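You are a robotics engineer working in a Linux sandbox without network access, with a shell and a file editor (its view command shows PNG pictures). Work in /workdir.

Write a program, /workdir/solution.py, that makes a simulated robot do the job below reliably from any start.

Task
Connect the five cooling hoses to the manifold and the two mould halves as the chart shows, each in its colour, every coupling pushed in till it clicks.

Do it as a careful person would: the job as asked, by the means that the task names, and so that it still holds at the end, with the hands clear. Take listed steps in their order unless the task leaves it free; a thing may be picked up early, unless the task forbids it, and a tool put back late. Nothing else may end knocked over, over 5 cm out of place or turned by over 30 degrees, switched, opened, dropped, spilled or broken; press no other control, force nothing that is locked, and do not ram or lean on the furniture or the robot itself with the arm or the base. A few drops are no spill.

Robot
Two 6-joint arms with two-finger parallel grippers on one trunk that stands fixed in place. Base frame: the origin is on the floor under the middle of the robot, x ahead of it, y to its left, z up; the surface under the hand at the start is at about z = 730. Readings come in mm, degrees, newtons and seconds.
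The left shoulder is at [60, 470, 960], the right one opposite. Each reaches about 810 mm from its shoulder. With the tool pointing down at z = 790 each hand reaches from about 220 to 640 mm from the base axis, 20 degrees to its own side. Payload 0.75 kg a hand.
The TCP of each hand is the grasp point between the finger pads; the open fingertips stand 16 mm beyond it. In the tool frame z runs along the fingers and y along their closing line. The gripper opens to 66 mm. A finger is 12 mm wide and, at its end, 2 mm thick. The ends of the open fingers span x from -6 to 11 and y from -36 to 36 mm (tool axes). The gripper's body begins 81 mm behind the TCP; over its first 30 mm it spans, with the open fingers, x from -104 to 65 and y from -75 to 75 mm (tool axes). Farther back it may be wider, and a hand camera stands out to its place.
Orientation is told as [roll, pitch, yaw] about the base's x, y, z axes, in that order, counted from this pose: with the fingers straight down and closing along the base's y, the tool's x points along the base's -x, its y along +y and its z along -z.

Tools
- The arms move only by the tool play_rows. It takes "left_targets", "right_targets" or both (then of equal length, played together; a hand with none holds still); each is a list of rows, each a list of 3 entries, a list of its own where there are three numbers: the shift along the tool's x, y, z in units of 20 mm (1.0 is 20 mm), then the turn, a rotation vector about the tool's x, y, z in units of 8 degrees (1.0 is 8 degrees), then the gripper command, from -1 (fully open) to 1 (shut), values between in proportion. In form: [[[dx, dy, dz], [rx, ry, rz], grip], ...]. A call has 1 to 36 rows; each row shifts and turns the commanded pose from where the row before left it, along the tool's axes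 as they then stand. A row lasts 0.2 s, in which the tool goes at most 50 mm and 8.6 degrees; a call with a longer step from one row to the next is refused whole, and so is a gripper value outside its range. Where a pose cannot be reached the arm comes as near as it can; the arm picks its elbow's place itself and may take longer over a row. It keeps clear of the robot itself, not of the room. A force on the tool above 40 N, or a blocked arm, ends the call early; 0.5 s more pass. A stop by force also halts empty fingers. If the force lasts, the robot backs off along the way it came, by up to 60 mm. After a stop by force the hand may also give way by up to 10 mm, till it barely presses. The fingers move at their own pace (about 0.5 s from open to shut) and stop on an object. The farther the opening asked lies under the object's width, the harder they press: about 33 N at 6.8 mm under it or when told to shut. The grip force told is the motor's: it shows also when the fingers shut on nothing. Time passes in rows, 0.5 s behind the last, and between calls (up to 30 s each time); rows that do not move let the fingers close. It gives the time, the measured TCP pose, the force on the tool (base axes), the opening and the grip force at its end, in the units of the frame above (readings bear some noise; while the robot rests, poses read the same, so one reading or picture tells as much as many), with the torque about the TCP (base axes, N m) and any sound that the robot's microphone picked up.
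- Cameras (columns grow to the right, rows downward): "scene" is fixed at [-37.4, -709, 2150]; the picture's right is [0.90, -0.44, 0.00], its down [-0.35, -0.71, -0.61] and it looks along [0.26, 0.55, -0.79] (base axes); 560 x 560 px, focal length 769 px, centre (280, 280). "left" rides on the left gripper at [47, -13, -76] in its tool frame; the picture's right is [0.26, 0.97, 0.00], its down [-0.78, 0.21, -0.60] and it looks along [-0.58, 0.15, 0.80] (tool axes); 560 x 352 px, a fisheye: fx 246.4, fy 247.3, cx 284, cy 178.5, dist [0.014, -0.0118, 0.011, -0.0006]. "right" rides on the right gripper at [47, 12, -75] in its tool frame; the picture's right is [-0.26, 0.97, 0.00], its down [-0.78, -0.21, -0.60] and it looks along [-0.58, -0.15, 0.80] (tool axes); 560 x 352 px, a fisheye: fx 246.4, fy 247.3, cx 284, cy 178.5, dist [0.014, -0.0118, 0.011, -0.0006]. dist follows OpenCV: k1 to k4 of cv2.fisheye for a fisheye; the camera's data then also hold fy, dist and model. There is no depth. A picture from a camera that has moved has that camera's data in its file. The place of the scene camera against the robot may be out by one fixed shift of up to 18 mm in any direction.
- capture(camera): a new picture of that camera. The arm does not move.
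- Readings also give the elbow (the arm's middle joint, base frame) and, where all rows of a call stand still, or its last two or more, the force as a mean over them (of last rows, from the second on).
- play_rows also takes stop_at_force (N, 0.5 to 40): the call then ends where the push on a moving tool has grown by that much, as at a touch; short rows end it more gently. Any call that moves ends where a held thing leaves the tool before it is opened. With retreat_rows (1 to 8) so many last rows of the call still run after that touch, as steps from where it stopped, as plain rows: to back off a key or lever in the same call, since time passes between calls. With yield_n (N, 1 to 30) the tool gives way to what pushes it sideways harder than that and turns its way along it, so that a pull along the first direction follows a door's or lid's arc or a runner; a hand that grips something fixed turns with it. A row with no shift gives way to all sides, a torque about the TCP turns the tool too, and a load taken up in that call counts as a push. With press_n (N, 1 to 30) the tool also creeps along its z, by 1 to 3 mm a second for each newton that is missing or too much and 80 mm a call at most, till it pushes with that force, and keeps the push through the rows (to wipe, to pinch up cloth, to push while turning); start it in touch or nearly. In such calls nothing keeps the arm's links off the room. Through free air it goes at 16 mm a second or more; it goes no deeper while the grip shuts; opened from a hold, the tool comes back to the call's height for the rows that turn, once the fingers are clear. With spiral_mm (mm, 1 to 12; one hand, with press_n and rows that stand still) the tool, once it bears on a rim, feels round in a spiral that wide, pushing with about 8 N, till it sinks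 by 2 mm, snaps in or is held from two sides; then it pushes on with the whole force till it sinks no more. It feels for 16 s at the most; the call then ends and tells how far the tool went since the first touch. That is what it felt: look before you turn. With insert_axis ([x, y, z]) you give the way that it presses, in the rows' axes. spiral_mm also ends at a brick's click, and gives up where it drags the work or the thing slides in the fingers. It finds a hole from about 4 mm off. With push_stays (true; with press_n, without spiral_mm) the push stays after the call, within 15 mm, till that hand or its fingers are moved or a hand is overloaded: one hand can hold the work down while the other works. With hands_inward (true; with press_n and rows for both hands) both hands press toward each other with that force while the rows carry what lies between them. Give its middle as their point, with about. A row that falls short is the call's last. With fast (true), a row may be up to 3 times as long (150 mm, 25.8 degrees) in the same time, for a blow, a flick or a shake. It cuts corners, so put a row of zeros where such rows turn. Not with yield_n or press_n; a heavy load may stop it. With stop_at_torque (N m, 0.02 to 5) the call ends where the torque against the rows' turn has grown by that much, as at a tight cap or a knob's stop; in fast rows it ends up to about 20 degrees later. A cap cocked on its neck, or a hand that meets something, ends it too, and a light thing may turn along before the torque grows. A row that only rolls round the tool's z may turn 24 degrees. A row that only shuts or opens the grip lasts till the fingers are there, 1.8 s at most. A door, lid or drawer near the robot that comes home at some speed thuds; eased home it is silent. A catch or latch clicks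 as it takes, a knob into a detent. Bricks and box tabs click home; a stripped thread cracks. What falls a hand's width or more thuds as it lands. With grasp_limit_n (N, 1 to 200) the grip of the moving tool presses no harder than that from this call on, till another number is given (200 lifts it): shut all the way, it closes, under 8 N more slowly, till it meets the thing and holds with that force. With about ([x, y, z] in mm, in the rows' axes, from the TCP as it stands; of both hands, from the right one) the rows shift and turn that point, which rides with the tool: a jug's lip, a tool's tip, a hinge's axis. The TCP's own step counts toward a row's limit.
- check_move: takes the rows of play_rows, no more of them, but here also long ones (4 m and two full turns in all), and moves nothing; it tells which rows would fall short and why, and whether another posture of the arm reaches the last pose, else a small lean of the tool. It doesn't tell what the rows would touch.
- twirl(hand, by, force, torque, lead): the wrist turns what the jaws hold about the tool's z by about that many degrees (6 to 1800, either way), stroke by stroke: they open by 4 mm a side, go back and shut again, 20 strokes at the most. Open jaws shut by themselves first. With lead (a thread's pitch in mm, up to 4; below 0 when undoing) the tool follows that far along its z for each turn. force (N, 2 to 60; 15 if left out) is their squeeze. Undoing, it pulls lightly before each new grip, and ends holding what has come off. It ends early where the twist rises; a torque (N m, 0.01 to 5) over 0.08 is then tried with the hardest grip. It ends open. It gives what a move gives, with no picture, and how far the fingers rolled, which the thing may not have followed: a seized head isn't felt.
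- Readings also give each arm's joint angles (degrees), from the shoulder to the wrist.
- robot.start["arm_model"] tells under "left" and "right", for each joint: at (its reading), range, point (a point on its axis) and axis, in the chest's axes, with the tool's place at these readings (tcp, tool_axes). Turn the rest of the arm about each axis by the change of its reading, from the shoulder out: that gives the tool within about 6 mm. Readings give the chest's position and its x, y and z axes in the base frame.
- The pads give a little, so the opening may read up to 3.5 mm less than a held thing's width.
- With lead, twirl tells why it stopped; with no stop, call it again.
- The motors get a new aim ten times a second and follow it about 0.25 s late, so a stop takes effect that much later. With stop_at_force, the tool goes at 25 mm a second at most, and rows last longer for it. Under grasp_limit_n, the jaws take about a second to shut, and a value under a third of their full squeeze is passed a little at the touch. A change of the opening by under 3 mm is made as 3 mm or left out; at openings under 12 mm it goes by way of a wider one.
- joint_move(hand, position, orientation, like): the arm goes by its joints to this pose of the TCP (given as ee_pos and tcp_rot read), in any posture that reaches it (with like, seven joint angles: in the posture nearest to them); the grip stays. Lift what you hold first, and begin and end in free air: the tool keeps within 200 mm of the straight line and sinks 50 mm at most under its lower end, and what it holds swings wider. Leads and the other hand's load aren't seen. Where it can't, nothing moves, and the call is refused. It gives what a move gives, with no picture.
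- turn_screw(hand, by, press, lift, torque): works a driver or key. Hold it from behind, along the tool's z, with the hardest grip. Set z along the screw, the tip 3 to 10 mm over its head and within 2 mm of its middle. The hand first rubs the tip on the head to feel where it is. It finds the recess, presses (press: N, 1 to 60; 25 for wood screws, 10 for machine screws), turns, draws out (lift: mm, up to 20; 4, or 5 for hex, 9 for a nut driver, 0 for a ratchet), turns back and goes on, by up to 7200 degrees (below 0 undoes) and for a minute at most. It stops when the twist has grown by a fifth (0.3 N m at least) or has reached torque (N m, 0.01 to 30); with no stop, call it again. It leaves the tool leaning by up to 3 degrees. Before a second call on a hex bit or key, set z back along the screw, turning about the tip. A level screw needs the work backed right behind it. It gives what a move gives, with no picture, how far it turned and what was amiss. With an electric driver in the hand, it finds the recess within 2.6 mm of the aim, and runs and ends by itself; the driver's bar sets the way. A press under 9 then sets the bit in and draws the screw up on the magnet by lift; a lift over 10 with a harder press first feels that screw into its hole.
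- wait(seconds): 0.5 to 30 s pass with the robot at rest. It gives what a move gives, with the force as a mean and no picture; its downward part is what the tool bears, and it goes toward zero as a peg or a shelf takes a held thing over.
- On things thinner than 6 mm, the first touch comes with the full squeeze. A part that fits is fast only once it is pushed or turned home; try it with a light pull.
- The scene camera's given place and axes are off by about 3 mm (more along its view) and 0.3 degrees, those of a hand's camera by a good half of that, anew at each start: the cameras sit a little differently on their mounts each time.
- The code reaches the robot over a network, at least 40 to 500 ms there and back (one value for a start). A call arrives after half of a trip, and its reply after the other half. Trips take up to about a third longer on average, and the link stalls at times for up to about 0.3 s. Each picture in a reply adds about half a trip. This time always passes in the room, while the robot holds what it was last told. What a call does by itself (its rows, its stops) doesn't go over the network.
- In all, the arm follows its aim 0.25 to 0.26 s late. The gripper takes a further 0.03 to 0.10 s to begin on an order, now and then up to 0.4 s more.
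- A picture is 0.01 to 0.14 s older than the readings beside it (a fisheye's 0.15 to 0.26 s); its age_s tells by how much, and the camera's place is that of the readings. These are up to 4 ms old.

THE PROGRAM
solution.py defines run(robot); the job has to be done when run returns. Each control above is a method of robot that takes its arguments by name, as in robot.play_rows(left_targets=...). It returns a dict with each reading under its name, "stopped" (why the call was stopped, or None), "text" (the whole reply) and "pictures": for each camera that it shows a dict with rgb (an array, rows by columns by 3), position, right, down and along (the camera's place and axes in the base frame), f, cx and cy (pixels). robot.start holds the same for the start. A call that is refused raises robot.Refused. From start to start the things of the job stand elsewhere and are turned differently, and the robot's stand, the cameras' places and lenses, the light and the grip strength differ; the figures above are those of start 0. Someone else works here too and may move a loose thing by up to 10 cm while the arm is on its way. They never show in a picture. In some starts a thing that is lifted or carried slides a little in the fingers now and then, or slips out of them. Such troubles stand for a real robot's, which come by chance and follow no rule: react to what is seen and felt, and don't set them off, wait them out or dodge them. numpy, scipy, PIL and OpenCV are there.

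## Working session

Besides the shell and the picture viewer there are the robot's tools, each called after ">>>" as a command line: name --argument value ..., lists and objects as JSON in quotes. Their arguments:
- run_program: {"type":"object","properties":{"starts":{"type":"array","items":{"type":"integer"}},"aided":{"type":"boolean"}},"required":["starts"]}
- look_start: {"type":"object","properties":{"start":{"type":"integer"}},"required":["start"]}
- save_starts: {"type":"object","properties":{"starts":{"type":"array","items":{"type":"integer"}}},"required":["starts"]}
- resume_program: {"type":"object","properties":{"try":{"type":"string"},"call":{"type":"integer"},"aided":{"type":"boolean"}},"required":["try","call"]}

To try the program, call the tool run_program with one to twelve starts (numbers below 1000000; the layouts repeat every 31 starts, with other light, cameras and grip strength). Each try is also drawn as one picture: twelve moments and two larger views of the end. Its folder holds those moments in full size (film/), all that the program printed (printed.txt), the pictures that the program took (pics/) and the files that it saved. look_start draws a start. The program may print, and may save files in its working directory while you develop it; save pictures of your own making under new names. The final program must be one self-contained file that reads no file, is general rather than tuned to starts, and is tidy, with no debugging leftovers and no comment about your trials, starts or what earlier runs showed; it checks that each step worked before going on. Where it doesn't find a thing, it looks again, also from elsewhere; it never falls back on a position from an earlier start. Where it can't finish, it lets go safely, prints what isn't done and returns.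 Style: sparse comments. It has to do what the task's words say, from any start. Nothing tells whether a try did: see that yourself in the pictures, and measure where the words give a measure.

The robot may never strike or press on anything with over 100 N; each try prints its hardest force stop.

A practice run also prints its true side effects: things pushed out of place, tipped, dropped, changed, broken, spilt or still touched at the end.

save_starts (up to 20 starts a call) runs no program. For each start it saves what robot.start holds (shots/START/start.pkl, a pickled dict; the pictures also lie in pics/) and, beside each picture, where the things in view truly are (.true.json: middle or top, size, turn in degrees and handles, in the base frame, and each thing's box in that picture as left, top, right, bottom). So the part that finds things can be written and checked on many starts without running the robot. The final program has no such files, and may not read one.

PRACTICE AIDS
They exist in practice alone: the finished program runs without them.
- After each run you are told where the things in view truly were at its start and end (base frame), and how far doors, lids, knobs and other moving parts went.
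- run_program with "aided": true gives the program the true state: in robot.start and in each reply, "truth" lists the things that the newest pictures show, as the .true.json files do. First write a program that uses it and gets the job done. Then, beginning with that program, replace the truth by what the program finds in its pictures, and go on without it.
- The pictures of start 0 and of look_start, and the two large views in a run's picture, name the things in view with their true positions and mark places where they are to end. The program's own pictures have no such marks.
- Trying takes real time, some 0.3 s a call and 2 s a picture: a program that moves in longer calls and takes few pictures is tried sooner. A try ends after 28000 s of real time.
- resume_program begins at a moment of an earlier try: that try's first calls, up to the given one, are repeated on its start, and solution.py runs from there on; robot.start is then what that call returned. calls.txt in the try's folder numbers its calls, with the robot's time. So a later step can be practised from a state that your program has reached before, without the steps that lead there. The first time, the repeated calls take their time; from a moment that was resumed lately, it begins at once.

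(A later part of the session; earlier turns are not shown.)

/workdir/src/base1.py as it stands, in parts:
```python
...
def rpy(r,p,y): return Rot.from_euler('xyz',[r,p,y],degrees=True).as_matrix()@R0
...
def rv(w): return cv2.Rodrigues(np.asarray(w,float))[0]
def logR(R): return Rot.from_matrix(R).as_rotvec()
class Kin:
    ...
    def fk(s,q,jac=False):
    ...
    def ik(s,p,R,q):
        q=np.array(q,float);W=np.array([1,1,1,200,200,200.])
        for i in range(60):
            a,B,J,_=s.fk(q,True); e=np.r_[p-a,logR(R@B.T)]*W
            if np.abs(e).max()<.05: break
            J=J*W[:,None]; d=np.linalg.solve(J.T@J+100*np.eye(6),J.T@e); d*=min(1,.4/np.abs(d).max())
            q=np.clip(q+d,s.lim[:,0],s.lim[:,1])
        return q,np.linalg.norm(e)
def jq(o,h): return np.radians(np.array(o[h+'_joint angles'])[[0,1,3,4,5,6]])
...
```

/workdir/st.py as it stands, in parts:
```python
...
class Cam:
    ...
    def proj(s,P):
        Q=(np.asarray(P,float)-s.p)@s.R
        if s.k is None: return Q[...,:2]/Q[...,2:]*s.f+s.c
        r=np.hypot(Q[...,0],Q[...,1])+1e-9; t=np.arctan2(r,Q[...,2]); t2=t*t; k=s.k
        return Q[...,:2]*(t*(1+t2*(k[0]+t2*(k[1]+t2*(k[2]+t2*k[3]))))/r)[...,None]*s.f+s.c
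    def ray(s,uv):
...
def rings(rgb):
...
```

```bash
cd /workdir; cat > st4.py <<'E'
from st import *
np.set_printoptions(linewidth=200,suppress=True,precision=1,floatmode='fixed',sign=' ')
am,V=pickle.load(open(sys.argv[1]+'/ba.pkl','rb'))
for v in V:
    if v['n']<7: continue
    h=v['h']; K=Kin(am[h],np.array([0,0,960.])); o=v['o']; q=jq(o,h)
    p=np.array(o[h+'_ee_pos']); R=rpy(*o[h+'_tcp_rot']); pf,Rf,J,_=K.fk(q,True)
    D=v['R']@v['cR'].T; pt=v['p']+D@(p-v['cp']); w=logR(D)
    dq=np.degrees(np.linalg.solve(J,np.r_[pt-p,w]))
    print(h[0],v['n'],'q',np.degrees(q).round().astype(int),'fk',pf-p,'dp',pt-p,'w_tool',np.degrees(R.T@w),'dq',dq)
E
python3 st4.py runs/004_start7;python3 st4.py runs/004_start4
```

```text
l 7 q [ 48  35  63   9  82  40] fk [-0.3 -0.3  0.0] dp [-2.9 -3.1  1.5] w_tool [ 3.5 -0.6 -3.6] dq [-0.4 -2.2  3.8  2.4 -4.2  2.6]
l 7 q [ 46  28  84  13  65  32] fk [-0.4 -0.2  0.1] dp [ 1.1 -5.8  4.1] w_tool [ 3.1 -0.9 -4.0] dq [-0.4 -0.9  1.1  2.4 -2.5  2.6]
l 7 q [54 22 91 -6 50 39] fk [-0.2 -0.4  0.6] dp [-3.0 -5.5  2.8] w_tool [ 2.7 -0.6 -4.8] dq [-0.1 -0.9  1.1  2.3 -2.5  3.3]
l 11 q [50 22 92 18 49 -3] fk [ 0.4  0.4 -0.2] dp [ 2.2 -4.1  4.9] w_tool [ 1.7 -2.9 -5.2] dq [-0.5 -1.0  1.5  2.8 -3.1  2.8]
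l 8 q [ 27  -4 119  16  70 -19] fk [-0.4  0.1 -0.0] dp [ 4.2 -5.6  2.1] w_tool [ 1.7 -3.0 -4.2] dq [-0.9 -0.5  0.5  2.7 -2.0  2.4]
l 7 q [ 21  -2 136  14  36 -57] fk [-0.2  0.1 -0.1] dp [ 4.3 -0.9  5.5] w_tool [-0.9 -2.2 -5.3] dq [-0.9 -1.1  0.4  2.4 -1.1  2.6]
l 8 q [ 16   3 118  26  61 -15] fk [ 0.0  0.3  0.2] dp [ 7.8 -1.9  3.5] w_tool [ 1.5 -3.0 -4.7] dq [-0.9 -0.5  0.4  2.4 -2.0  2.8]
l 11 q [  39   11  114   26   43   34] fk [-0.0  0.0 -0.3] dp [ 3.6 -0.4  3.7] w_tool [ 2.6 -1.2 -4.8] dq [-0.6 -1.1  1.4  2.5 -2.6  2.3]
l 7 q [ 26   0 116  17  40 -17] fk [ 0.1  0.2 -0.3] dp [ 3.6 -1.0  5.7] w_tool [ 0.6 -2.3 -5.8] dq [-0.5 -0.7  0.5  2.1 -1.6  3.7]
l 11 q [ 32  -2 121  26  51   1] fk [-0.4  0.1 -0.1] dp [ 4.6 -2.0  4.1] w_tool [ 1.6 -3.2 -4.2] dq [-0.4 -1.3  1.3  2.0 -3.1  2.5]
l 7 q [34 25 88 21 83 -8] fk [-0.4 -0.2  0.1] dp [ 1.0 -6.6  2.3] w_tool [ 2.4 -3.0 -2.8] dq [-0.5 -1.1  1.5  2.7 -2.8  1.9]
l 8 q [ 45  24  96 -20  62  76] fk [-0.3  0.1 -0.5] dp [-5.0 -5.4 -1.8] w_tool [ 2.4  2.1 -4.4] dq [-0.3 -0.9  1.1  2.9 -2.2  2.8]
r 8 q [55 34 70 -4 73 31] fk [-0.0 -0.0  0.4] dp [-3.0 -1.6 -0.5] w_tool [-3.2  0.6 -4.8] dq [-1.0 -1.4  2.5  3.2 -2.2 -6.7]
r 7 q [55 41 64 -2 60 68] fk [-0.6  0.3 -0.4] dp [-3.3 -0.7 -0.5] w_tool [-1.5  1.4 -5.0] dq [-0.4 -1.1  2.3  2.2 -2.0 -6.5]
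r 7 q [ 48  20 104  -1  46  33] fk [-0.5  0.1 -0.6] dp [-2.8  2.1  0.1] w_tool [-2.3 -0.7 -4.3] dq [-0.3 -0.9  1.7  2.2 -2.6 -6.1]
r 11 q [ 63  46  59  10  62  66] fk [-0.2 -0.1 -0.0] dp [-0.1 -4.0 -1.4] w_tool [-2.0  0.4 -4.8] dq [-0.6 -2.1  4.6  1.7 -4.1 -6.6]
r 8 q [ 60  18 107  -8  24  45] fk [ 0.3 -0.2  0.6] dp [-0.4  0.8 -0.4] w_tool [-1.1  0.3 -2.6] dq [-0.4 -0.0  0.3  3.0 -0.8 -5.7]
r 8 q [  52   17  101    5   57   37] fk [-0.4  0.1 -0.3] dp [-2.3  3.5 -3.1] w_tool [-2.7 -1.2 -4.7] dq [-0.0 -1.0  2.4  1.7 -4.1 -5.9]
r 10 q [ 61  46  44 -18  66  79] fk [ 0.4 -0.2  0.1] dp [-5.7  0.3 -5.1] w_tool [-1.4  1.0 -5.2] dq [ 0.0 -2.2  5.1  1.0 -3.9 -4.8]
r 8 q [ 58  43  51 -21  64  74] fk [-0.2  0.1  0.2] dp [-6.3  6.1 -4.1] w_tool [-1.7  1.9 -4.4] dq [ 0.1 -0.4  1.2  2.4 -1.9 -5.1]
r 8 q [ 57  36  68   6  68  36] fk [-0.3  0.2  0.1] dp [ 0.3  1.6  0.5] w_tool [-2.4 -1.1 -4.5] dq [-0.4 -1.4  2.7  1.5 -3.5 -5.6]
r 7 q [ 43  20 101  -2  36  45] fk [-0.0  0.2 -0.1] dp [-4.4  3.7  1.3] w_tool [-1.7  0.6 -4.1] dq [-0.0 -0.5  0.8  2.8 -1.0 -6.5]
r 9 q [ 58  63  16 -19  91  42] fk [ 0.1 -0.4 -0.7] dp [ 1.5  2.5  3.8] w_tool [-3.5  0.3 -4.8] dq [-0.9 -8.9 16.7  3.0 -9.8 -3.1]
r 8 q [ 62  21 108 -11  25  27] fk [-0.0 -0.3 -0.4] dp [ 4.3 -0.8  1.9] w_tool [-0.6 -0.1 -2.8] dq [-0.9 -0.1 -0.2  2.1 -0.1 -5.5]
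r 7 q [ 59  59  15   1 112 -10] fk [-0.0 -0.1 -0.3] dp [-1.9  3.8  2.5] w_tool [-1.7 -3.3 -6.6] dq [ -0.4 -17.5  34.1   2.3 -19.7  -6.5]
r 7 q [ 55  29  81   1  48  35] fk [-0.1  0.5  0.6] dp [-1.7  0.5  2.3] w_tool [-2.1  0.8 -5.0] dq [-0.7 -0.6  0.7  3.3 -0.7 -7.8]
r 8 q [ 50  18  98   7  50  33] fk [ 0.2  0.3  0.0] dp [ 2.8  6.2  1.9] w_tool [-2.4 -0.8 -4.8] dq [-0.4 -0.0  0.1  2.2 -2.0 -6.6]
r 8 q [60 39 65 -8 62 60] fk [-0.3  0.1 -0.3] dp [ 0.0 -4.6  0.3] w_tool [-2.7  1.2 -3.5] dq [-1.2 -2.1  3.9  2.9 -3.6 -5.8]
r 7 q [  52   11  102   13   38   31] fk [ 0.1  0.1  0.4] dp [ 2.4  4.0  1.2] w_tool [-1.7 -0.4 -4.0] dq [-0.5  0.2  0.0  2.5 -1.3 -6.4]
r 9 q [ 51  34  69  14  84  32] fk [ 0.0 -0.1 -0.2] dp [-3.6  1.3  0.8] w_tool [-3.3 -1.0 -5.5] dq [-0.4 -2.3  4.0  2.3 -4.2 -6.6]
r 9 q [  42   19  108   37   53    9] fk [-0.0  0.1  0.0] dp [ 3.8  3.9  4.2] w_tool [-0.8 -0.8 -5.3] dq [-0.1 -0.1 -0.6  0.6 -0.3 -5.3]
r 7 q [ 49  36  69   9  64  25] fk [-0.2 -0.0 -0.2] dp [-2.7 -0.4 -0.3] w_tool [-2.7 -0.6 -4.5] dq [-0.6 -1.6  3.3  2.8 -3.3 -6.6]
l 7 q [ 20   2 128 -10  42  39] fk [ 0.2 -0.0 -0.1] dp [-2.2  3.4  0.4] w_tool [ 0.7  1.7 -0.1] dq [-1.4 -0.1 -0.2  2.7  1.0 -3.4]
l 9 q [ 48  35  64   9  81  40] fk [ 0.2 -0.0  0.0] dp [-1.0  4.1  4.0] w_tool [ 1.7  2.2  1.8] dq [-1.3 -0.5  0.4  2.8  0.9 -3.4]
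l 9 q [ 46  28  84  13  65  32] fk [-0.5 -0.1 -0.1] dp [ 0.6  0.8  4.1] w_tool [ 1.6  2.0  1.1] dq [-1.2  0.2 -0.8  2.7  1.7 -3.3]
l 10 q [46 40 59  8 94 -1] fk [ 0.4  0.2 -0.2] dp [ 0.1  2.1  4.8] w_tool [ 3.2  0.7  2.4] dq [-1.3  0.1 -0.8  2.9  1.6 -3.4]
l 10 q [54 22 91 -6 49 39] fk [-0.1 -0.4  0.6] dp [-0.1  3.4  0.2] w_tool [ 0.8  2.0  0.3] dq [-1.0  0.0 -0.4  2.9  1.4 -3.2]
l 7 q [51 21 92 17 49 -2] fk [ 0.2  0.3 -0.6] dp [-0.4 -0.5  1.5] w_tool [ 1.5  0.3  0.3] dq [-0.6  0.1 -0.2  2.1  0.7 -2.3]
l 7 q [ 27  -3 119  16  70 -20] fk [-0.1  0.4 -0.3] dp [-4.8 -0.2 -2.2] w_tool [ 2.1 -1.4  2.0] dq [-1.0 -1.0  2.0  2.6 -1.4 -4.1]
l 8 q [ 20  -2 136  14  36 -57] fk [ 0.3 -0.4  0.4] dp [-0.9  0.6  0.4] w_tool [ 1.6 -1.0  0.2] dq [-1.4  0.1 -0.1  3.3  1.0 -4.2]
l 8 q [ 42  22  95  13  47  16] fk [ 0.2  0.2 -0.2] dp [ 0.1  2.3  2.0] w_tool [ 1.7  1.1  0.6] dq [-1.1 -0.2  0.0  3.0  0.9 -3.8]
l 8 q [ 16   3 118  26  62 -15] fk [-0.5 -0.2 -0.3] dp [ 1.1  1.3  2.5] w_tool [ 3.0 -0.7  1.6] dq [-1.9 -0.1  0.5  3.4  0.5 -5.1]
l 8 q [  39   12  114   26   43   35] fk [ 0.2  0.3 -0.0] dp [ 2.9  2.9  3.9] w_tool [ 1.2  2.3  0.6] dq [-2.0  0.2 -0.7  3.6  2.4 -5.0]
l 7 q [ 26   0 116  17  40 -18] fk [ 0.0  0.1  0.0] dp [-1.3  2.5  1.3] w_tool [ 1.9  0.0  0.2] dq [-1.4 -0.2  0.2  3.6  1.0 -4.1]
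l 9 q [ 32  -2 121  26  51   2] fk [ 0.1  0.2 -0.2] dp [ 2.1  1.4  3.5] w_tool [ 2.4  0.8  1.0] dq [-1.9  0.2 -0.4  3.3  1.6 -4.8]
l 8 q [ 21  -1 126   8  55  16] fk [-0.2  0.3 -0.2] dp [-1.3 -0.4 -1.0] w_tool [ 1.6  0.9  0.9] dq [-1.1  0.1  0.2  2.3  0.1 -3.3]
l 7 q [ 33  22  85  23  93 -34] fk [-0.2  0.1  0.2] dp [ 0.0  1.1  6.0] w_tool [ 2.8 -1.1  2.3] dq [-1.3 -0.0 -0.2  2.5  1.4 -3.2]
l 7 q [34 25 88 21 83 -8] fk [-0.1  0.6 -0.2] dp [-0.4 -0.7  5.6] w_tool [ 2.9  0.2  2.2] dq [-1.1 -0.0 -0.3  2.6  1.3 -3.4]
l 8 q [ 44  24  96 -20  63  75] fk [ 0.4  0.6  0.2] dp [-3.6  4.8  0.0] w_tool [-0.0  2.5  0.6] dq [-1.1 -0.6  0.5  2.6  0.4 -2.9]
l 10 q [ 26  18  91   7  76   6] fk [-0.1  0.0 -0.3] dp [-2.2  2.0  2.5] w_tool [ 2.5  0.6  1.5] dq [-1.3 -0.5  0.4  2.5  0.5 -3.4]
r 8 q [55 33 70 -4 73 31] fk [ 0.3 -0.4  0.4] dp [ 4.2 -4.8 -1.4] w_tool [ 0.5 -0.5 -5.5] dq [-0.4 -0.4  0.9 -0.7 -0.8 -5.7]
r 10 q [55 41 64 -2 60 69] fk [ 0.1 -0.1  0.4] dp [ 1.6 -0.3 -2.4] w_tool [ 0.7 -1.3 -6.0] dq [ 0.4  0.4 -0.4 -1.8  0.1 -4.7]
r 10 q [ 60  24 100  -7  38  42] fk [ 0.2 -0.5 -0.5] dp [ 4.5  2.0 -2.6] w_tool [ 1.2 -0.6 -5.9] dq [ 0.2  1.0 -1.1 -2.2  0.4 -4.0]
r 8 q [ 48  21 103  -1  46  33] fk [-0.2  0.3 -0.2] dp [ 2.8  2.5 -2.7] w_tool [ 1.1 -0.9 -5.8] dq [ 0.6  0.8 -0.7 -2.1 -0.2 -3.6]
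r 8 q [ 63  46  59  10  62  66] fk [-0.4 -0.4 -0.7] dp [ 4.4 -1.4 -3.2] w_tool [ 1.1 -0.8 -5.3] dq [-0.1  0.9 -1.3 -1.3  1.1 -4.7]
r 8 q [ 60  18 107  -8  24  45] fk [ 0.1  0.3  0.4] dp [ 2.0  2.2 -2.5] w_tool [ 0.6 -0.4 -5.7] dq [ 0.2  0.8 -0.6 -1.9  0.1 -3.8]
r 8 q [  52   17  101    5   56   37] fk [-0.3 -0.4 -0.5] dp [ 4.2  1.9 -5.0] w_tool [ 1.4 -1.6 -5.4] dq [ 0.7  0.9 -0.4 -2.5 -0.9 -3.4]
r 9 q [ 61  46  44 -18  65  80] fk [ 0.5 -0.2 -0.1] dp [-0.8  0.0 -2.1] w_tool [ 0.2 -1.7 -5.5] dq [ 0.7 -0.3  1.3 -2.4 -0.9 -3.7]
r 7 q [ 58  43  51 -21  64  74] fk [ 0.5 -0.2  0.5] dp [ 0.2  4.6 -0.1] w_tool [ 0.4 -1.8 -5.2] dq [ 0.9  1.1 -1.5 -2.4  0.6 -3.5]
r 10 q [ 57  36  67   6  68  36] fk [-0.3  0.3  0.5] dp [ 4.2  1.6 -4.6] w_tool [ 1.6 -1.6 -4.9] dq [ 0.6  0.8 -0.6 -2.5 -0.6 -3.4]
r 7 q [ 43  20 101  -2  36  45] fk [ 0.1  0.1  0.2] dp [ 1.7  2.0 -2.1] w_tool [ 0.9 -1.0 -6.1] dq [ 0.7  0.6 -0.5 -2.7 -0.1 -3.2]
r 7 q [ 62  21 108 -11  25  27] fk [ 0.4  0.2  0.0] dp [ 3.0  3.0 -0.6] w_tool [ 0.6  0.1 -6.2] dq [ 0.1  0.8 -1.2 -1.0  0.8 -5.3]
r 8 q [ 59  60  15   1 112 -10] fk [-0.3 -0.1 -0.5] dp [-0.5  1.7 -5.9] w_tool [ 1.6  0.4 -4.1] dq [ 0.7 -0.4  2.0 -1.7 -1.5 -4.1]
r 8 q [ 50  18  98   8  50  33] fk [-0.3  0.0 -0.2] dp [ 4.0  2.6 -3.5] w_tool [ 0.9 -1.2 -6.0] dq [ 0.5  0.8 -0.5 -2.0 -0.9 -4.2]
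r 7 q [ 56  33  77   6  44  37] fk [-0.2  0.5  0.4] dp [ 1.3  1.0 -3.2] w_tool [ 1.0 -0.6 -6.0] dq [ 0.4  0.6 -0.5 -1.9 -0.1 -4.3]
r 7 q [  52   11  103   13   38   31] fk [-0.3  0.0 -0.0] dp [ 0.1  3.0 -4.2] w_tool [ 1.2 -1.1 -6.4] dq [ 1.1  0.6 -0.1 -3.2 -1.0 -3.0]
r 9 q [ 51  35  69  14  84  32] fk [-0.2  0.2 -0.1] dp [ 0.9  0.1 -6.4] w_tool [ 1.7 -1.7 -4.7] dq [ 0.8  0.0  0.8 -2.2 -1.6 -3.9]
r 7 q [  42   19  108   37   53    9] fk [-0.0 -0.5 -0.5] dp [ 3.7 -0.4 -4.7] w_tool [ 1.8  0.3 -6.0] dq [ 0.2  1.2 -1.6 -2.3  0.8 -4.3]
```

```bash
cd /workdir; cat > st5.py <<'E'
from st import *
from scipy.optimize import least_squares
np.set_printoptions(linewidth=200,suppress=True,precision=2,floatmode='fixed',sign=' ')
for run in sys.argv[1:]:
  am,V=pickle.load(open(run+'/ba.pkl','rb'))
  K={h:Kin(am[h],np.array([0,0,960.])) for h in am}
  prev={}
  for v in V:
    h=v['h']; q=jq(v['o'],h); v['q']=q; v['pf'],v['Rf'],J,P=K[h].fk(q,True)
    v['dir']=np.sign(q-prev.get(h,q)); prev[h]=q
    g=np.array([0,0,-1.]); A=J[3:].T
    ms=[(P[2],.8,2),(P[3],.5,3),(P[4],.4,4),(v['pf']-v['Rf'][:,2]*110,.8,6)]
    v['tau']=np.array([sum(m*9.81*np.cross(c-P[i],g)@A[i]/1000 for c,m,k in ms if i<k) for i in range(6)])
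    v['d']['rgb']=None
  V=[v for v in V if v['n']>=5]
  for model in ('q','qc','qcf','qcfg','qcfgb','qcfgbk'):
    def res(z,ret=False):
        out=[];S=np.c_[z[0]+np.zeros(10),z[1:11],np.full(10,z[11])]
        for v in V:
            a=z[12:].reshape(2,-1)[int(v['h']=='right')]
            dq=a[:6]+('g' in model)*a[15:21]*v['tau']+('b' in model)*a[21:27]*v['dir']
            p,R=K[v['h']].fk(v['q']+np.radians(dq)); D=R@v['Rf'].T
            cp=p+D@(v['cp']-v['pf']); cR=D@v['cR']
            if 'c' in model: cp=cp+R@a[6:9]; cR=cR@rv(np.radians(a[9:12]))
            c=Cam(v['d'],cp,cR)
            if 'f' in model: c.f=c.f*(1+a[12]/100); c.c=c.c+a[13:15]
            if 'k' in model: c.k=c.k+[a[27]/100,0,0,0]
            P=np.vstack([S,v['P'][10:]]); out.append((c.proj(P[v['obs'][:,1].astype(int)])-v['obs'][:,2:4]).ravel())
        return np.r_[np.concatenate(out),z[12:]/10]
    P=V[0]['P']
    r=least_squares(res,np.r_[P[0,0],P[:10,1],P[0,2],np.zeros(56)],loss='soft_l1',max_nfev=12)
    print(run,model,'rms %.2f'%np.sqrt(np.mean(r.fun[:-56]**2)))
    if model in('qcfgbk','qcf'):
        print('  S',r.x[0],r.x[11],r.x[1]-r.x[1:11])
        for a in r.x[12:].reshape(2,-1): print('  q',a[:6],'c',a[6:12],'f',a[12:15],a[27:],*(['\n     g',a[15:21],'b',a[21:27]] if 'g' in model else []))
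E
time python3 st5.py runs/004_start{3,7,4}
```

```text
runs/004_start3 q rms 4.39
runs/004_start3 qc rms 4.43
runs/004_start3 qcf rms 4.48
  S 509.7685229887638 771.8353722795011 [   0.00   44.48  148.02  192.60  236.99  281.34  370.99  414.96  459.17  503.48]
  q [ 0.19  0.17 -0.11  0.37 -1.59  1.55] c [ 0.27 -0.14 -0.15 -0.09  0.84 -1.24] f [-0.76 -0.16  0.05] [-0.00]
  q [ 1.06  0.24 -0.75 -1.30 -2.04 -0.05] c [ 0.12  0.06  0.01 -0.13  0.10 -0.03] f [-0.20 -0.02 -0.01] [ 0.00]
runs/004_start3 qcfg rms 4.63
runs/004_start3 qcfgb rms 4.66
runs/004_start3 qcfgbk rms 4.63
  S 509.7087888620761 771.8007723247279 [   0.00   44.51  148.09  192.64  237.06  281.43  371.05  415.02  459.22  503.53]
  q [-0.06 -0.02 -0.04  0.75 -1.54  1.63] c [ 0.27 -0.12 -0.10  0.07  0.71 -1.45] f [-0.67 -0.14  0.10] [-0.34] 
     g [ 0.00  0.01  0.01  0.32  0.12  0.00] b [ 0.12  0.02 -0.09 -0.29 -0.08  0.01]
  q [ 0.73  0.12 -0.13 -0.79 -0.95 -0.11] c [ 0.10  0.10 -0.03 -0.01  0.34  0.04] f [-0.30 -0.08  0.02] [-0.03] 
     g [ 0.00  0.04 -0.33  0.27 -0.14 -0.00] b [ 0.03 -0.02 -0.12 -0.11 -0.22 -0.01]
runs/004_start7 q rms 2.65
runs/004_start7 qc rms 2.52
runs/004_start7 qcf rms 2.51
  S 510.27648303576376 773.1946211272004 [   0.00   44.23  146.73  189.99  234.53  278.24  368.29  413.29  458.80  503.71]
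  q [-0.58 -0.24  0.46  2.77 -2.21  0.85] c [ 1.78  0.08 -1.43 -0.81  1.05 -1.27] f [ 0.08  0.40  1.40] [-0.00]
  q [-0.26 -0.19  0.85  2.31 -1.63 -2.72] c [ 1.70 -1.87 -3.97  0.43  1.80 -2.59] f [ 0.10  0.77 -4.24] [ 0.00]
runs/004_start7 qcfg rms 2.38
runs/004_start7 qcfgb rms 2.66
runs/004_start7 qcfgbk rms 2.67
  S 508.7167353911433 773.3654682425054 [   0.00   44.33  147.15  191.17  235.55  279.70  369.13  413.37  457.79  502.04]
  q [-0.79 -0.13  0.06  2.85 -1.49  1.53] c [ 0.16 -0.00 -0.04 -0.34  0.56 -1.52] f [-0.29 -0.11 -0.02] [-0.07] 
     g [ 0.00 -0.05  0.06 -0.05 -0.14 -0.00] b [ 0.19 -0.16 -0.28 -0.21 -0.15  0.16]
  q [ 0.28 -0.17 -0.01  0.96 -0.59 -2.10] c [-0.06 -0.13 -0.14 -0.30  0.82 -1.89] f [-0.22 -0.13 -0.11] [-0.22] 
     g [ 0.00  0.04 -0.08  0.21  0.44 -0.00] b [-0.33  0.01 -0.09 -0.32 -0.38  0.05]
runs/004_start4 q rms 1.25
runs/004_start4 qc rms 1.16
runs/004_start4 qcf rms 1.18
  S 508.34473081863626 774.8704454002232 [   0.00   44.01  146.90  191.23  235.50  279.78  369.26  413.48  457.86  502.13]
  q [-0.93  0.01 -0.40  2.35  1.31 -1.78] c [ 0.13  0.83 -0.17 -0.12 -0.71  0.84] f [-0.01 -0.05  0.19] [ 0.00]
  q [ 0.40  0.70 -0.55 -1.57  0.21 -2.26] c [-0.38 -0.50 -0.16 -0.60  1.12 -1.54] f [-0.25 -0.12 -0.05] [ 0.00]
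runs/004_start4 qcfg rms 1.55
runs/004_start4 qcfgb rms 1.13
runs/004_start4 qcfgbk rms 1.14
  S 507.55287796016006 775.0665096442206 [   0.00   44.06  146.60  190.90  235.43  279.80  369.44  413.58  457.90  502.04]
  q [-0.63 -0.29 -0.02  1.92  0.97 -1.12] c [-0.04 -0.01 -0.04 -0.21 -0.74  0.88] f [-0.10  0.15 -0.05] [ 0.01] 
     g [ 0.00  0.02 -0.00 -0.23  0.28  0.00] b [ 0.06 -0.02 -0.03 -0.01 -0.03  0.00]
  q [ 0.41  0.11  0.10 -1.59  0.22 -2.07] c [-0.15 -0.00  0.02 -0.43  1.12 -1.78] f [ 0.20 -0.21 -0.07] [ 0.06] 
     g [ 0.00  0.04 -0.11  0.02  0.04 -0.00] b [-0.06  0.02 -0.06 -0.25 -0.09 -0.08]
real	1m24.461s
user	1m35.990s
sys	0m0.208s
```

```bash
cd /workdir; python3 - <<'E'
s=open('st5.py').read()
s=s.replace("""    r=least_squares(res,np.r_[P[0,0],P[:10,1],P[0,2],np.zeros(56)],loss='soft_l1',max_nfev=12)
    print(run,model,'rms %.2f'%np.sqrt(np.mean(r.fun[:-56]**2)))
""","""    class r: pass
    z=np.r_[P[0,0],P[:10,1],P[0,2],np.zeros(56)]
    for it in range(8):
        f=res(z)
        if it<3: J=np.array([(res(z+1e-3*np.eye(len(z))[i])-f)/1e-3 for i in range(len(z))]).T
        w=np.ones(len(f)) if it==0 else 1/(1+(f/2)**2); w[-56:]=1
        z=z-np.linalg.solve(J.T@(w[:,None]*J),J.T@(w*f))
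    r.x=z; f=res(z)[:-56]
    print(run,model,'mad %.2f'%(1.48*np.median(np.abs(f))),'rms %.2f'%np.sqrt(np.mean(f**2)))
""")
open('st5.py','w').write(s)
E
time python3 st5.py runs/004_start{3,7,4}
```

```text
runs/004_start3 q mad 1.75 rms 4.46
runs/004_start3 qc mad 1.42 rms 4.35
runs/004_start3 qcf mad 1.35 rms 4.41
  S 509.2893570255026 772.1657109613205 [   0.00   43.68  146.38  190.36  234.52  278.65  368.04  411.75  456.15  499.97]
  q [ 0.23  0.48 -0.13  0.22 -1.80  1.34] c [ 4.59 -2.03 -5.91 -1.04  2.12 -1.35] f [ 0.76  4.77  2.93] [ 0.00]
  q [ 1.38  1.02 -1.31 -2.00 -2.16 16.43] c [ 11.62 -21.04  -7.96  -0.22   9.54 -12.87] f [ 2.64 -7.30 -3.27] [ 0.00]
runs/004_start3 qcfg mad 1.24 rms 4.39
runs/004_start3 qcfgb mad 1.09 rms 4.49
runs/004_start3 qcfgbk mad 1.11 rms 4.53
  S 508.07110326021086 773.3348045631167 [   0.00   43.34  146.00  189.98  234.09  278.27  367.76  411.73  455.95  500.26]
  q [ 0.14 -1.33  0.07  0.35 -2.18  0.89] c [ 3.38 -2.26  0.33 -0.49  2.17 -1.54] f [ 0.56  4.12  1.13] [ 0.01] 
     g [ 0.00  0.05  0.23  1.29  0.65 -0.28] b [ 0.03  0.06 -0.06 -0.20 -0.05 -0.07]
  q [ 1.36 -1.91 -0.76 -2.22 -3.72 15.84] c [  8.91 -12.22  -1.11   0.29  10.69 -12.85] f [ 2.28  5.80 -1.28] [-1.31] 
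     g [ 0.00  0.11  0.40 -0.97 -0.91  0.01] b [-0.06 -0.10 -0.10 -0.12 -0.37 -0.02]
runs/004_start7 q mad 2.15 rms 2.67
runs/004_start7 qc mad 2.06 rms 2.61
runs/004_start7 qcf mad 2.04 rms 2.60
  S 510.21868824254545 773.0345240104823 [   0.00   44.30  146.86  190.11  234.69  278.53  367.95  412.76  457.86  502.45]
  q [-0.58 -0.13  0.33  2.78 -2.10 -4.62] c [ 1.57 -4.67 -4.04 -1.06  4.99 -5.61] f [ 0.84  3.35  3.03] [ 0.00]
  q [-0.18  0.69 -0.05  2.00 -1.15 11.33] c [ 10.74 -15.40  -9.79   1.84  11.76 -13.54] f [  1.92   6.34 -12.88] [ 0.00]
runs/004_start7 qcfg mad 1.69 rms 2.39
runs/004_start7 qcfgb mad 1.32 rms 1.81
runs/004_start7 qcfgbk mad 1.36 rms 1.81
  S 507.41266932357934 775.5388699472913 [   0.00   43.71  145.34  188.70  232.95  276.67  366.23  410.54  454.73  499.66]
  q [-0.64 -2.70  1.04  2.89 -2.78 -1.09] c [-1.79 -2.25  2.81 -0.42  2.77 -2.64] f [ 0.09  2.66  2.56] [ 0.52] 
     g [ 0.00  0.08  0.25  1.91  0.30  0.18] b [ 0.02  0.02 -0.12 -0.20 -0.15 -0.21]
  q [-0.41 -3.61  2.99  2.26 -1.98  7.80] c [  2.77  -9.46   5.41   0.59  10.66 -11.12] f [ 0.83 11.34 -0.85] [ 0.21] 
     g [ 0.00  0.14 -0.18  2.72  3.45 -0.67] b [-0.32  0.08 -0.13 -0.53 -0.16  0.05]
runs/004_start4 q mad 1.03 rms 1.25
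runs/004_start4 qc mad 0.96 rms 1.16
runs/004_start4 qcf mad 0.93 rms 1.14
  S 508.43697005545374 774.521607533928 [   0.00   43.78  146.87  191.27  235.17  279.38  368.86  413.12  457.56  501.97]
  q [-0.89  0.23 -0.58  2.37  1.41 -3.75] c [ 0.04 -0.16 -3.52 -0.55  0.33 -0.78] f [ 0.67 -0.20  3.04] [ 0.00]
  q [ 0.40  0.84 -0.68 -1.55  0.31 -9.83] c [-3.62  3.97 -0.84 -1.16 -3.26  4.61] f [-0.49 -0.05  3.25] [ 0.00]
runs/004_start4 qcfg mad 0.84 rms 1.09
runs/004_start4 qcfgb mad 0.73 rms 0.90
runs/004_start4 qcfgbk mad 0.73 rms 0.90
  S 508.00881586419257 774.4011941290528 [   0.00   44.08  146.57  190.97  234.99  279.13  368.40  412.49  456.72  501.01]
  q [-1.02  0.11 -0.88  2.53  1.42  0.67] c [-0.45  3.77 -1.08 -0.35 -2.30  2.88] f [ 0.36  0.26  3.03] [ 0.08] 
     g [ 0.00 -0.03  0.12  0.72  0.50 -0.14] b [ 0.01  0.04 -0.04 -0.13 -0.07 -0.06]
  q [ 0.36  0.13  0.54 -1.44  0.33 -7.33] c [-2.27  2.37  1.32 -0.87 -1.10  2.52] f [ 0.54  2.00  2.39] [-0.35] 
     g [ 0.00  0.01 -0.20  1.41  0.68  0.04] b [-0.07  0.07 -0.07 -0.21 -0.06 -0.15]
real	0m36.159s
user	0m42.283s
sys	0m0.140s
```

```bash
cd /workdir; python3 -c "
from st import *
import json
OFF=np.array([0,44,146,190,234,278,368,412,456,500.])
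for i in range(31):
    s=pickle.load(open(f'shots/{i}/start.pkl','rb')); out=[]
    for c in ('scene','left','right'):
        sc=Cam(s['pictures'][c]); r=rings(sc.rgb)
        if len(r)<2: continue
        d=sc.ray(r[:,:2]); P=sc.p+d*((775-sc.p[2])/d[:,2])[:,None]; P=P[(P[:,0]<560)&(P[:,0]>400)]
        if len(P)<2: continue
        ys=np.arange(330,480,2.); y0=ys[np.argmax([np.exp(-((P[:,1,None]-(y-OFF))/8)**2).sum() for y in ys])]
        out.append((c[0],len(P),int(np.median(P[:,0])),int(y0)))
    g=set()
    for c in ('scene','left','right'):
        for t in json.load(open(f'shots/{i}/pics/000_{c}.true.json'))['things']:
            if 'hose ' not in t['name'] and not t['name'].endswith('hose') or 'chart' in t['name']: g.add((t['name'][:5],*t['centre'][:2],t['yaw']))
    print(i,out,g)
"
```

```text
0 [('r', 4, 504, 372)] {('green', 320.0, -345.0, -90.0)}
1 [('s', 10, 518, 430), ('r', 4, 496, 412)] {('green', 320.0, -295.0, -90.0)}
2 [('s', 2, 535, 476), ('r', 4, 453, 426)] {('green', 270.0, -295.0, -90.0)}
3 [('r', 4, 488, 352)] {('green', 320.0, -345.0, -90.0)}
4 [('l', 2, 522, 442), ('r', 5, 496, 406)] {('green', 320.0, -295.0, -90.0)}
5 [('s', 2, 519, 344), ('r', 4, 511, 374)] {('green', 320.0, -345.0, -90.0)}
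6 [('r', 4, 449, 414)] {('green', 270.0, -295.0, -90.0)}
7 [('r', 5, 516, 342)] {('green', 320.0, -345.0, -90.0)}
8 [('l', 3, 518, 366), ('r', 4, 516, 380)] {('green', 320.0, -345.0, -90.0)}
9 [('s', 7, 510, 430), ('l', 2, 522, 430), ('r', 4, 486, 436)] {('green', 320.0, -295.0, -90.0)}
10 [] {('green', 370.0, -345.0, -90.0)}
11 [('r', 4, 468, 422)] {('green', 270.0, -295.0, -90.0)}
12 [('r', 4, 532, 372)] {('green', 320.0, -345.0, -90.0), ('green', 410.0, -345.0, -90.0)}
13 [('r', 4, 473, 416)] {('green', 270.0, -295.0, -90.0)}
14 [('r', 4, 491, 374)] {('green', 320.0, -345.0, -90.0)}
15 [('r', 4, 514, 368)] {('green', 320.0, -345.0, -90.0)}
16 [('l', 2, 496, 412), ('r', 5, 494, 414)] {('green', 320.0, -295.0, -90.0)}
17 [('s', 4, 494, 376), ('r', 4, 500, 416)] {('green', 320.0, -295.0, -90.0)}
18 [('r', 4, 477, 366)] {('green', 320.0, -345.0, -90.0)}
19 [('r', 3, 459, 378)] {('green', 360.0, -345.0, -90.0)}
20 [('s', 6, 520, 376), ('l', 2, 511, 368), ('r', 4, 518, 378)] {('green', 320.0, -345.0, -90.0)}
21 [('s', 4, 496, 384), ('r', 5, 508, 356)] set()
22 [('r', 4, 492, 374)] {('green', 320.0, -345.0, -90.0)}
23 [('s', 3, 471, 350), ('r', 4, 451, 364)] {('green', 360.0, -345.0, -90.0)}
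24 [('r', 4, 474, 364)] {('green', 270.0, -345.0, -90.0)}
25 [('s', 3, 527, 374), ('r', 4, 496, 372)] {('green', 320.0, -345.0, -90.0)}
26 [('s', 6, 505, 368), ('r', 4, 494, 384)] {('green', 320.0, -345.0, -90.0)}
27 [('r', 4, 448, 378)] {('hose ', 748.0, 201.0, -90.0)}
28 [('r', 4, 528, 370)] {('green', 320.0, -345.0, -90.0)}
29 [('s', 3, 498, 390), ('r', 4, 505, 358)] {('green', 320.0, -345.0, -90.0)}
30 [('r', 4, 517, 344)] {('green', 320.0, -345.0, -90.0)}
```

```bash
cd /workdir; cat > st6.py <<'E'
from st import *
np.set_printoptions(linewidth=200,suppress=True,precision=2,floatmode='fixed',sign=' ')
for run in sys.argv[1:]:
  L=pickle.load(open(run+'/log.pkl','rb')); am=L[0][2]['arm_model']
  for h in am:
    K=Kin(am[h],np.array([0,0,960.])); D=[];T=[];S=[];qp=jq(L[0][2],h)
    for n,k,o,c in L[1:]:
        if n!='play_rows' or h+'_targets' not in k: continue
        q=jq(o,h); qc,e=K.ik(*c[h],q); p,R,J,_=K.fk(q,True)
        w=np.r_[np.array(o[h+'_contact_force'])/1000,o[h+'_ft_torque']]
        if q[2]>.6: D.append(np.degrees(qc-q)); T.append(J.T@w); S.append(np.degrees(q-qp))
        qp=q
    D,T,S=map(np.array,(D,T,S)); print(run,h)
    for j in range(6):
        a=np.polyfit(T[:,j],D[:,j],1); m=np.abs(S[:,j])>3; b=np.polyfit(np.sign(S[m,j]),D[m,j],1)
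        print('  j',j,'deg/Nm %.2f off %.2f res %.2f'%(*a,np.std(D[:,j]-np.polyval(a,T[:,j]))),'| band %.2f off %.2f res %.2f'%(*b,np.std(D[m,j]-np.polyval(b,np.sign(S[m,j])))))
E
python3 st6.py runs/004_start{3,7,4}
```

```text
runs/004_start3 left
  j 0 deg/Nm -0.24 off 0.13 res 0.28 | band 0.22 off 0.08 res 0.19
  j 1 deg/Nm -0.30 off -0.24 res 0.68 | band 0.50 off -0.27 res 0.54
  j 2 deg/Nm -0.28 off 0.22 res 0.38 | band 0.41 off 0.07 res 0.50
  j 3 deg/Nm 0.10 off 0.37 res 0.36 | band 0.21 off 0.31 res 0.31
  j 4 deg/Nm 0.09 off -0.19 res 0.43 | band 0.27 off -0.22 res 0.32
  j 5 deg/Nm -4.28 off -0.01 res 0.35 | band 0.43 off 0.02 res 0.28
runs/004_start3 right
  j 0 deg/Nm 0.04 off 0.13 res 0.24 | band 0.09 off 0.16 res 0.23
  j 1 deg/Nm 0.29 off -0.48 res 0.66 | band 0.66 off -0.16 res 0.31
  j 2 deg/Nm -0.18 off -0.04 res 0.48 | band 0.38 off -0.05 res 0.45
  j 3 deg/Nm -0.40 off -0.28 res 0.44 | band 0.25 off -0.30 res 0.41
  j 4 deg/Nm -0.08 off 0.04 res 0.42 | band 0.25 off 0.04 res 0.39
  j 5 deg/Nm -3.80 off 0.34 res 0.46 | band 0.32 off 0.39 res 0.45
runs/004_start7 left
  j 0 deg/Nm -0.24 off 0.07 res 0.27 | band 0.25 off 0.04 res 0.13
  j 1 deg/Nm -0.27 off -0.22 res 0.57 | band 0.46 off -0.26 res 0.39
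  j 2 deg/Nm -0.23 off 0.24 res 0.24 | band 0.30 off 0.08 res 0.38
  j 3 deg/Nm -0.35 off 0.12 res 0.39 | band 0.27 off 0.10 res 0.33
  j 4 deg/Nm 0.01 off -0.19 res 0.27 | band 0.15 off -0.21 res 0.20
  j 5 deg/Nm -3.75 off 0.03 res 0.40 | band 0.41 off 0.02 res 0.25
runs/004_start7 right
  j 0 deg/Nm -0.03 off 0.12 res 0.21 | band 0.09 off 0.14 res 0.17
  j 1 deg/Nm 0.69 off -0.67 res 0.54 | band 0.67 off -0.07 res 0.19
  j 2 deg/Nm -0.24 off 0.00 res 0.24 | band 0.58 off -0.06 res 0.23
  j 3 deg/Nm 0.50 off -0.45 res 0.42 | band 0.33 off -0.45 res 0.34
  j 4 deg/Nm 0.03 off -0.09 res 0.38 | band 0.27 off -0.06 res 0.28
  j 5 deg/Nm -4.73 off 0.48 res 0.35 | band 0.36 off 0.50 res 0.33
runs/004_start4 left
  j 0 deg/Nm -0.40 off 0.06 res 0.25 | band 0.26 off 0.04 res 0.15
  j 1 deg/Nm 0.05 off -0.33 res 0.62 | band 0.51 off -0.28 res 0.41
  j 2 deg/Nm -0.26 off 0.14 res 0.28 | band 0.47 off -0.10 res 0.43
  j 3 deg/Nm -0.52 off 0.21 res 0.42 | band 0.30 off 0.19 res 0.36
  j 4 deg/Nm 0.06 off -0.20 res 0.27 | band 0.19 off -0.19 res 0.21
  j 5 deg/Nm -4.41 off -0.04 res 0.48 | band 0.43 off -0.04 res 0.34
runs/004_start4 right
  j 0 deg/Nm -0.06 off 0.09 res 0.28 | band 0.14 off 0.14 res 0.26
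  j 1 deg/Nm 0.82 off -0.72 res 0.66 | band 0.78 off -0.11 res 0.24
  j 2 deg/Nm -0.28 off -0.06 res 0.27 | band 0.62 off -0.10 res 0.23
  j 3 deg/Nm 0.33 off -0.58 res 0.44 | band 0.30 off -0.59 res 0.38
  j 4 deg/Nm 0.05 off -0.03 res 0.37 | band 0.22 off -0.01 res 0.32
  j 5 deg/Nm -5.32 off 0.49 res 0.41 | band 0.26 off 0.43 res 0.38
```

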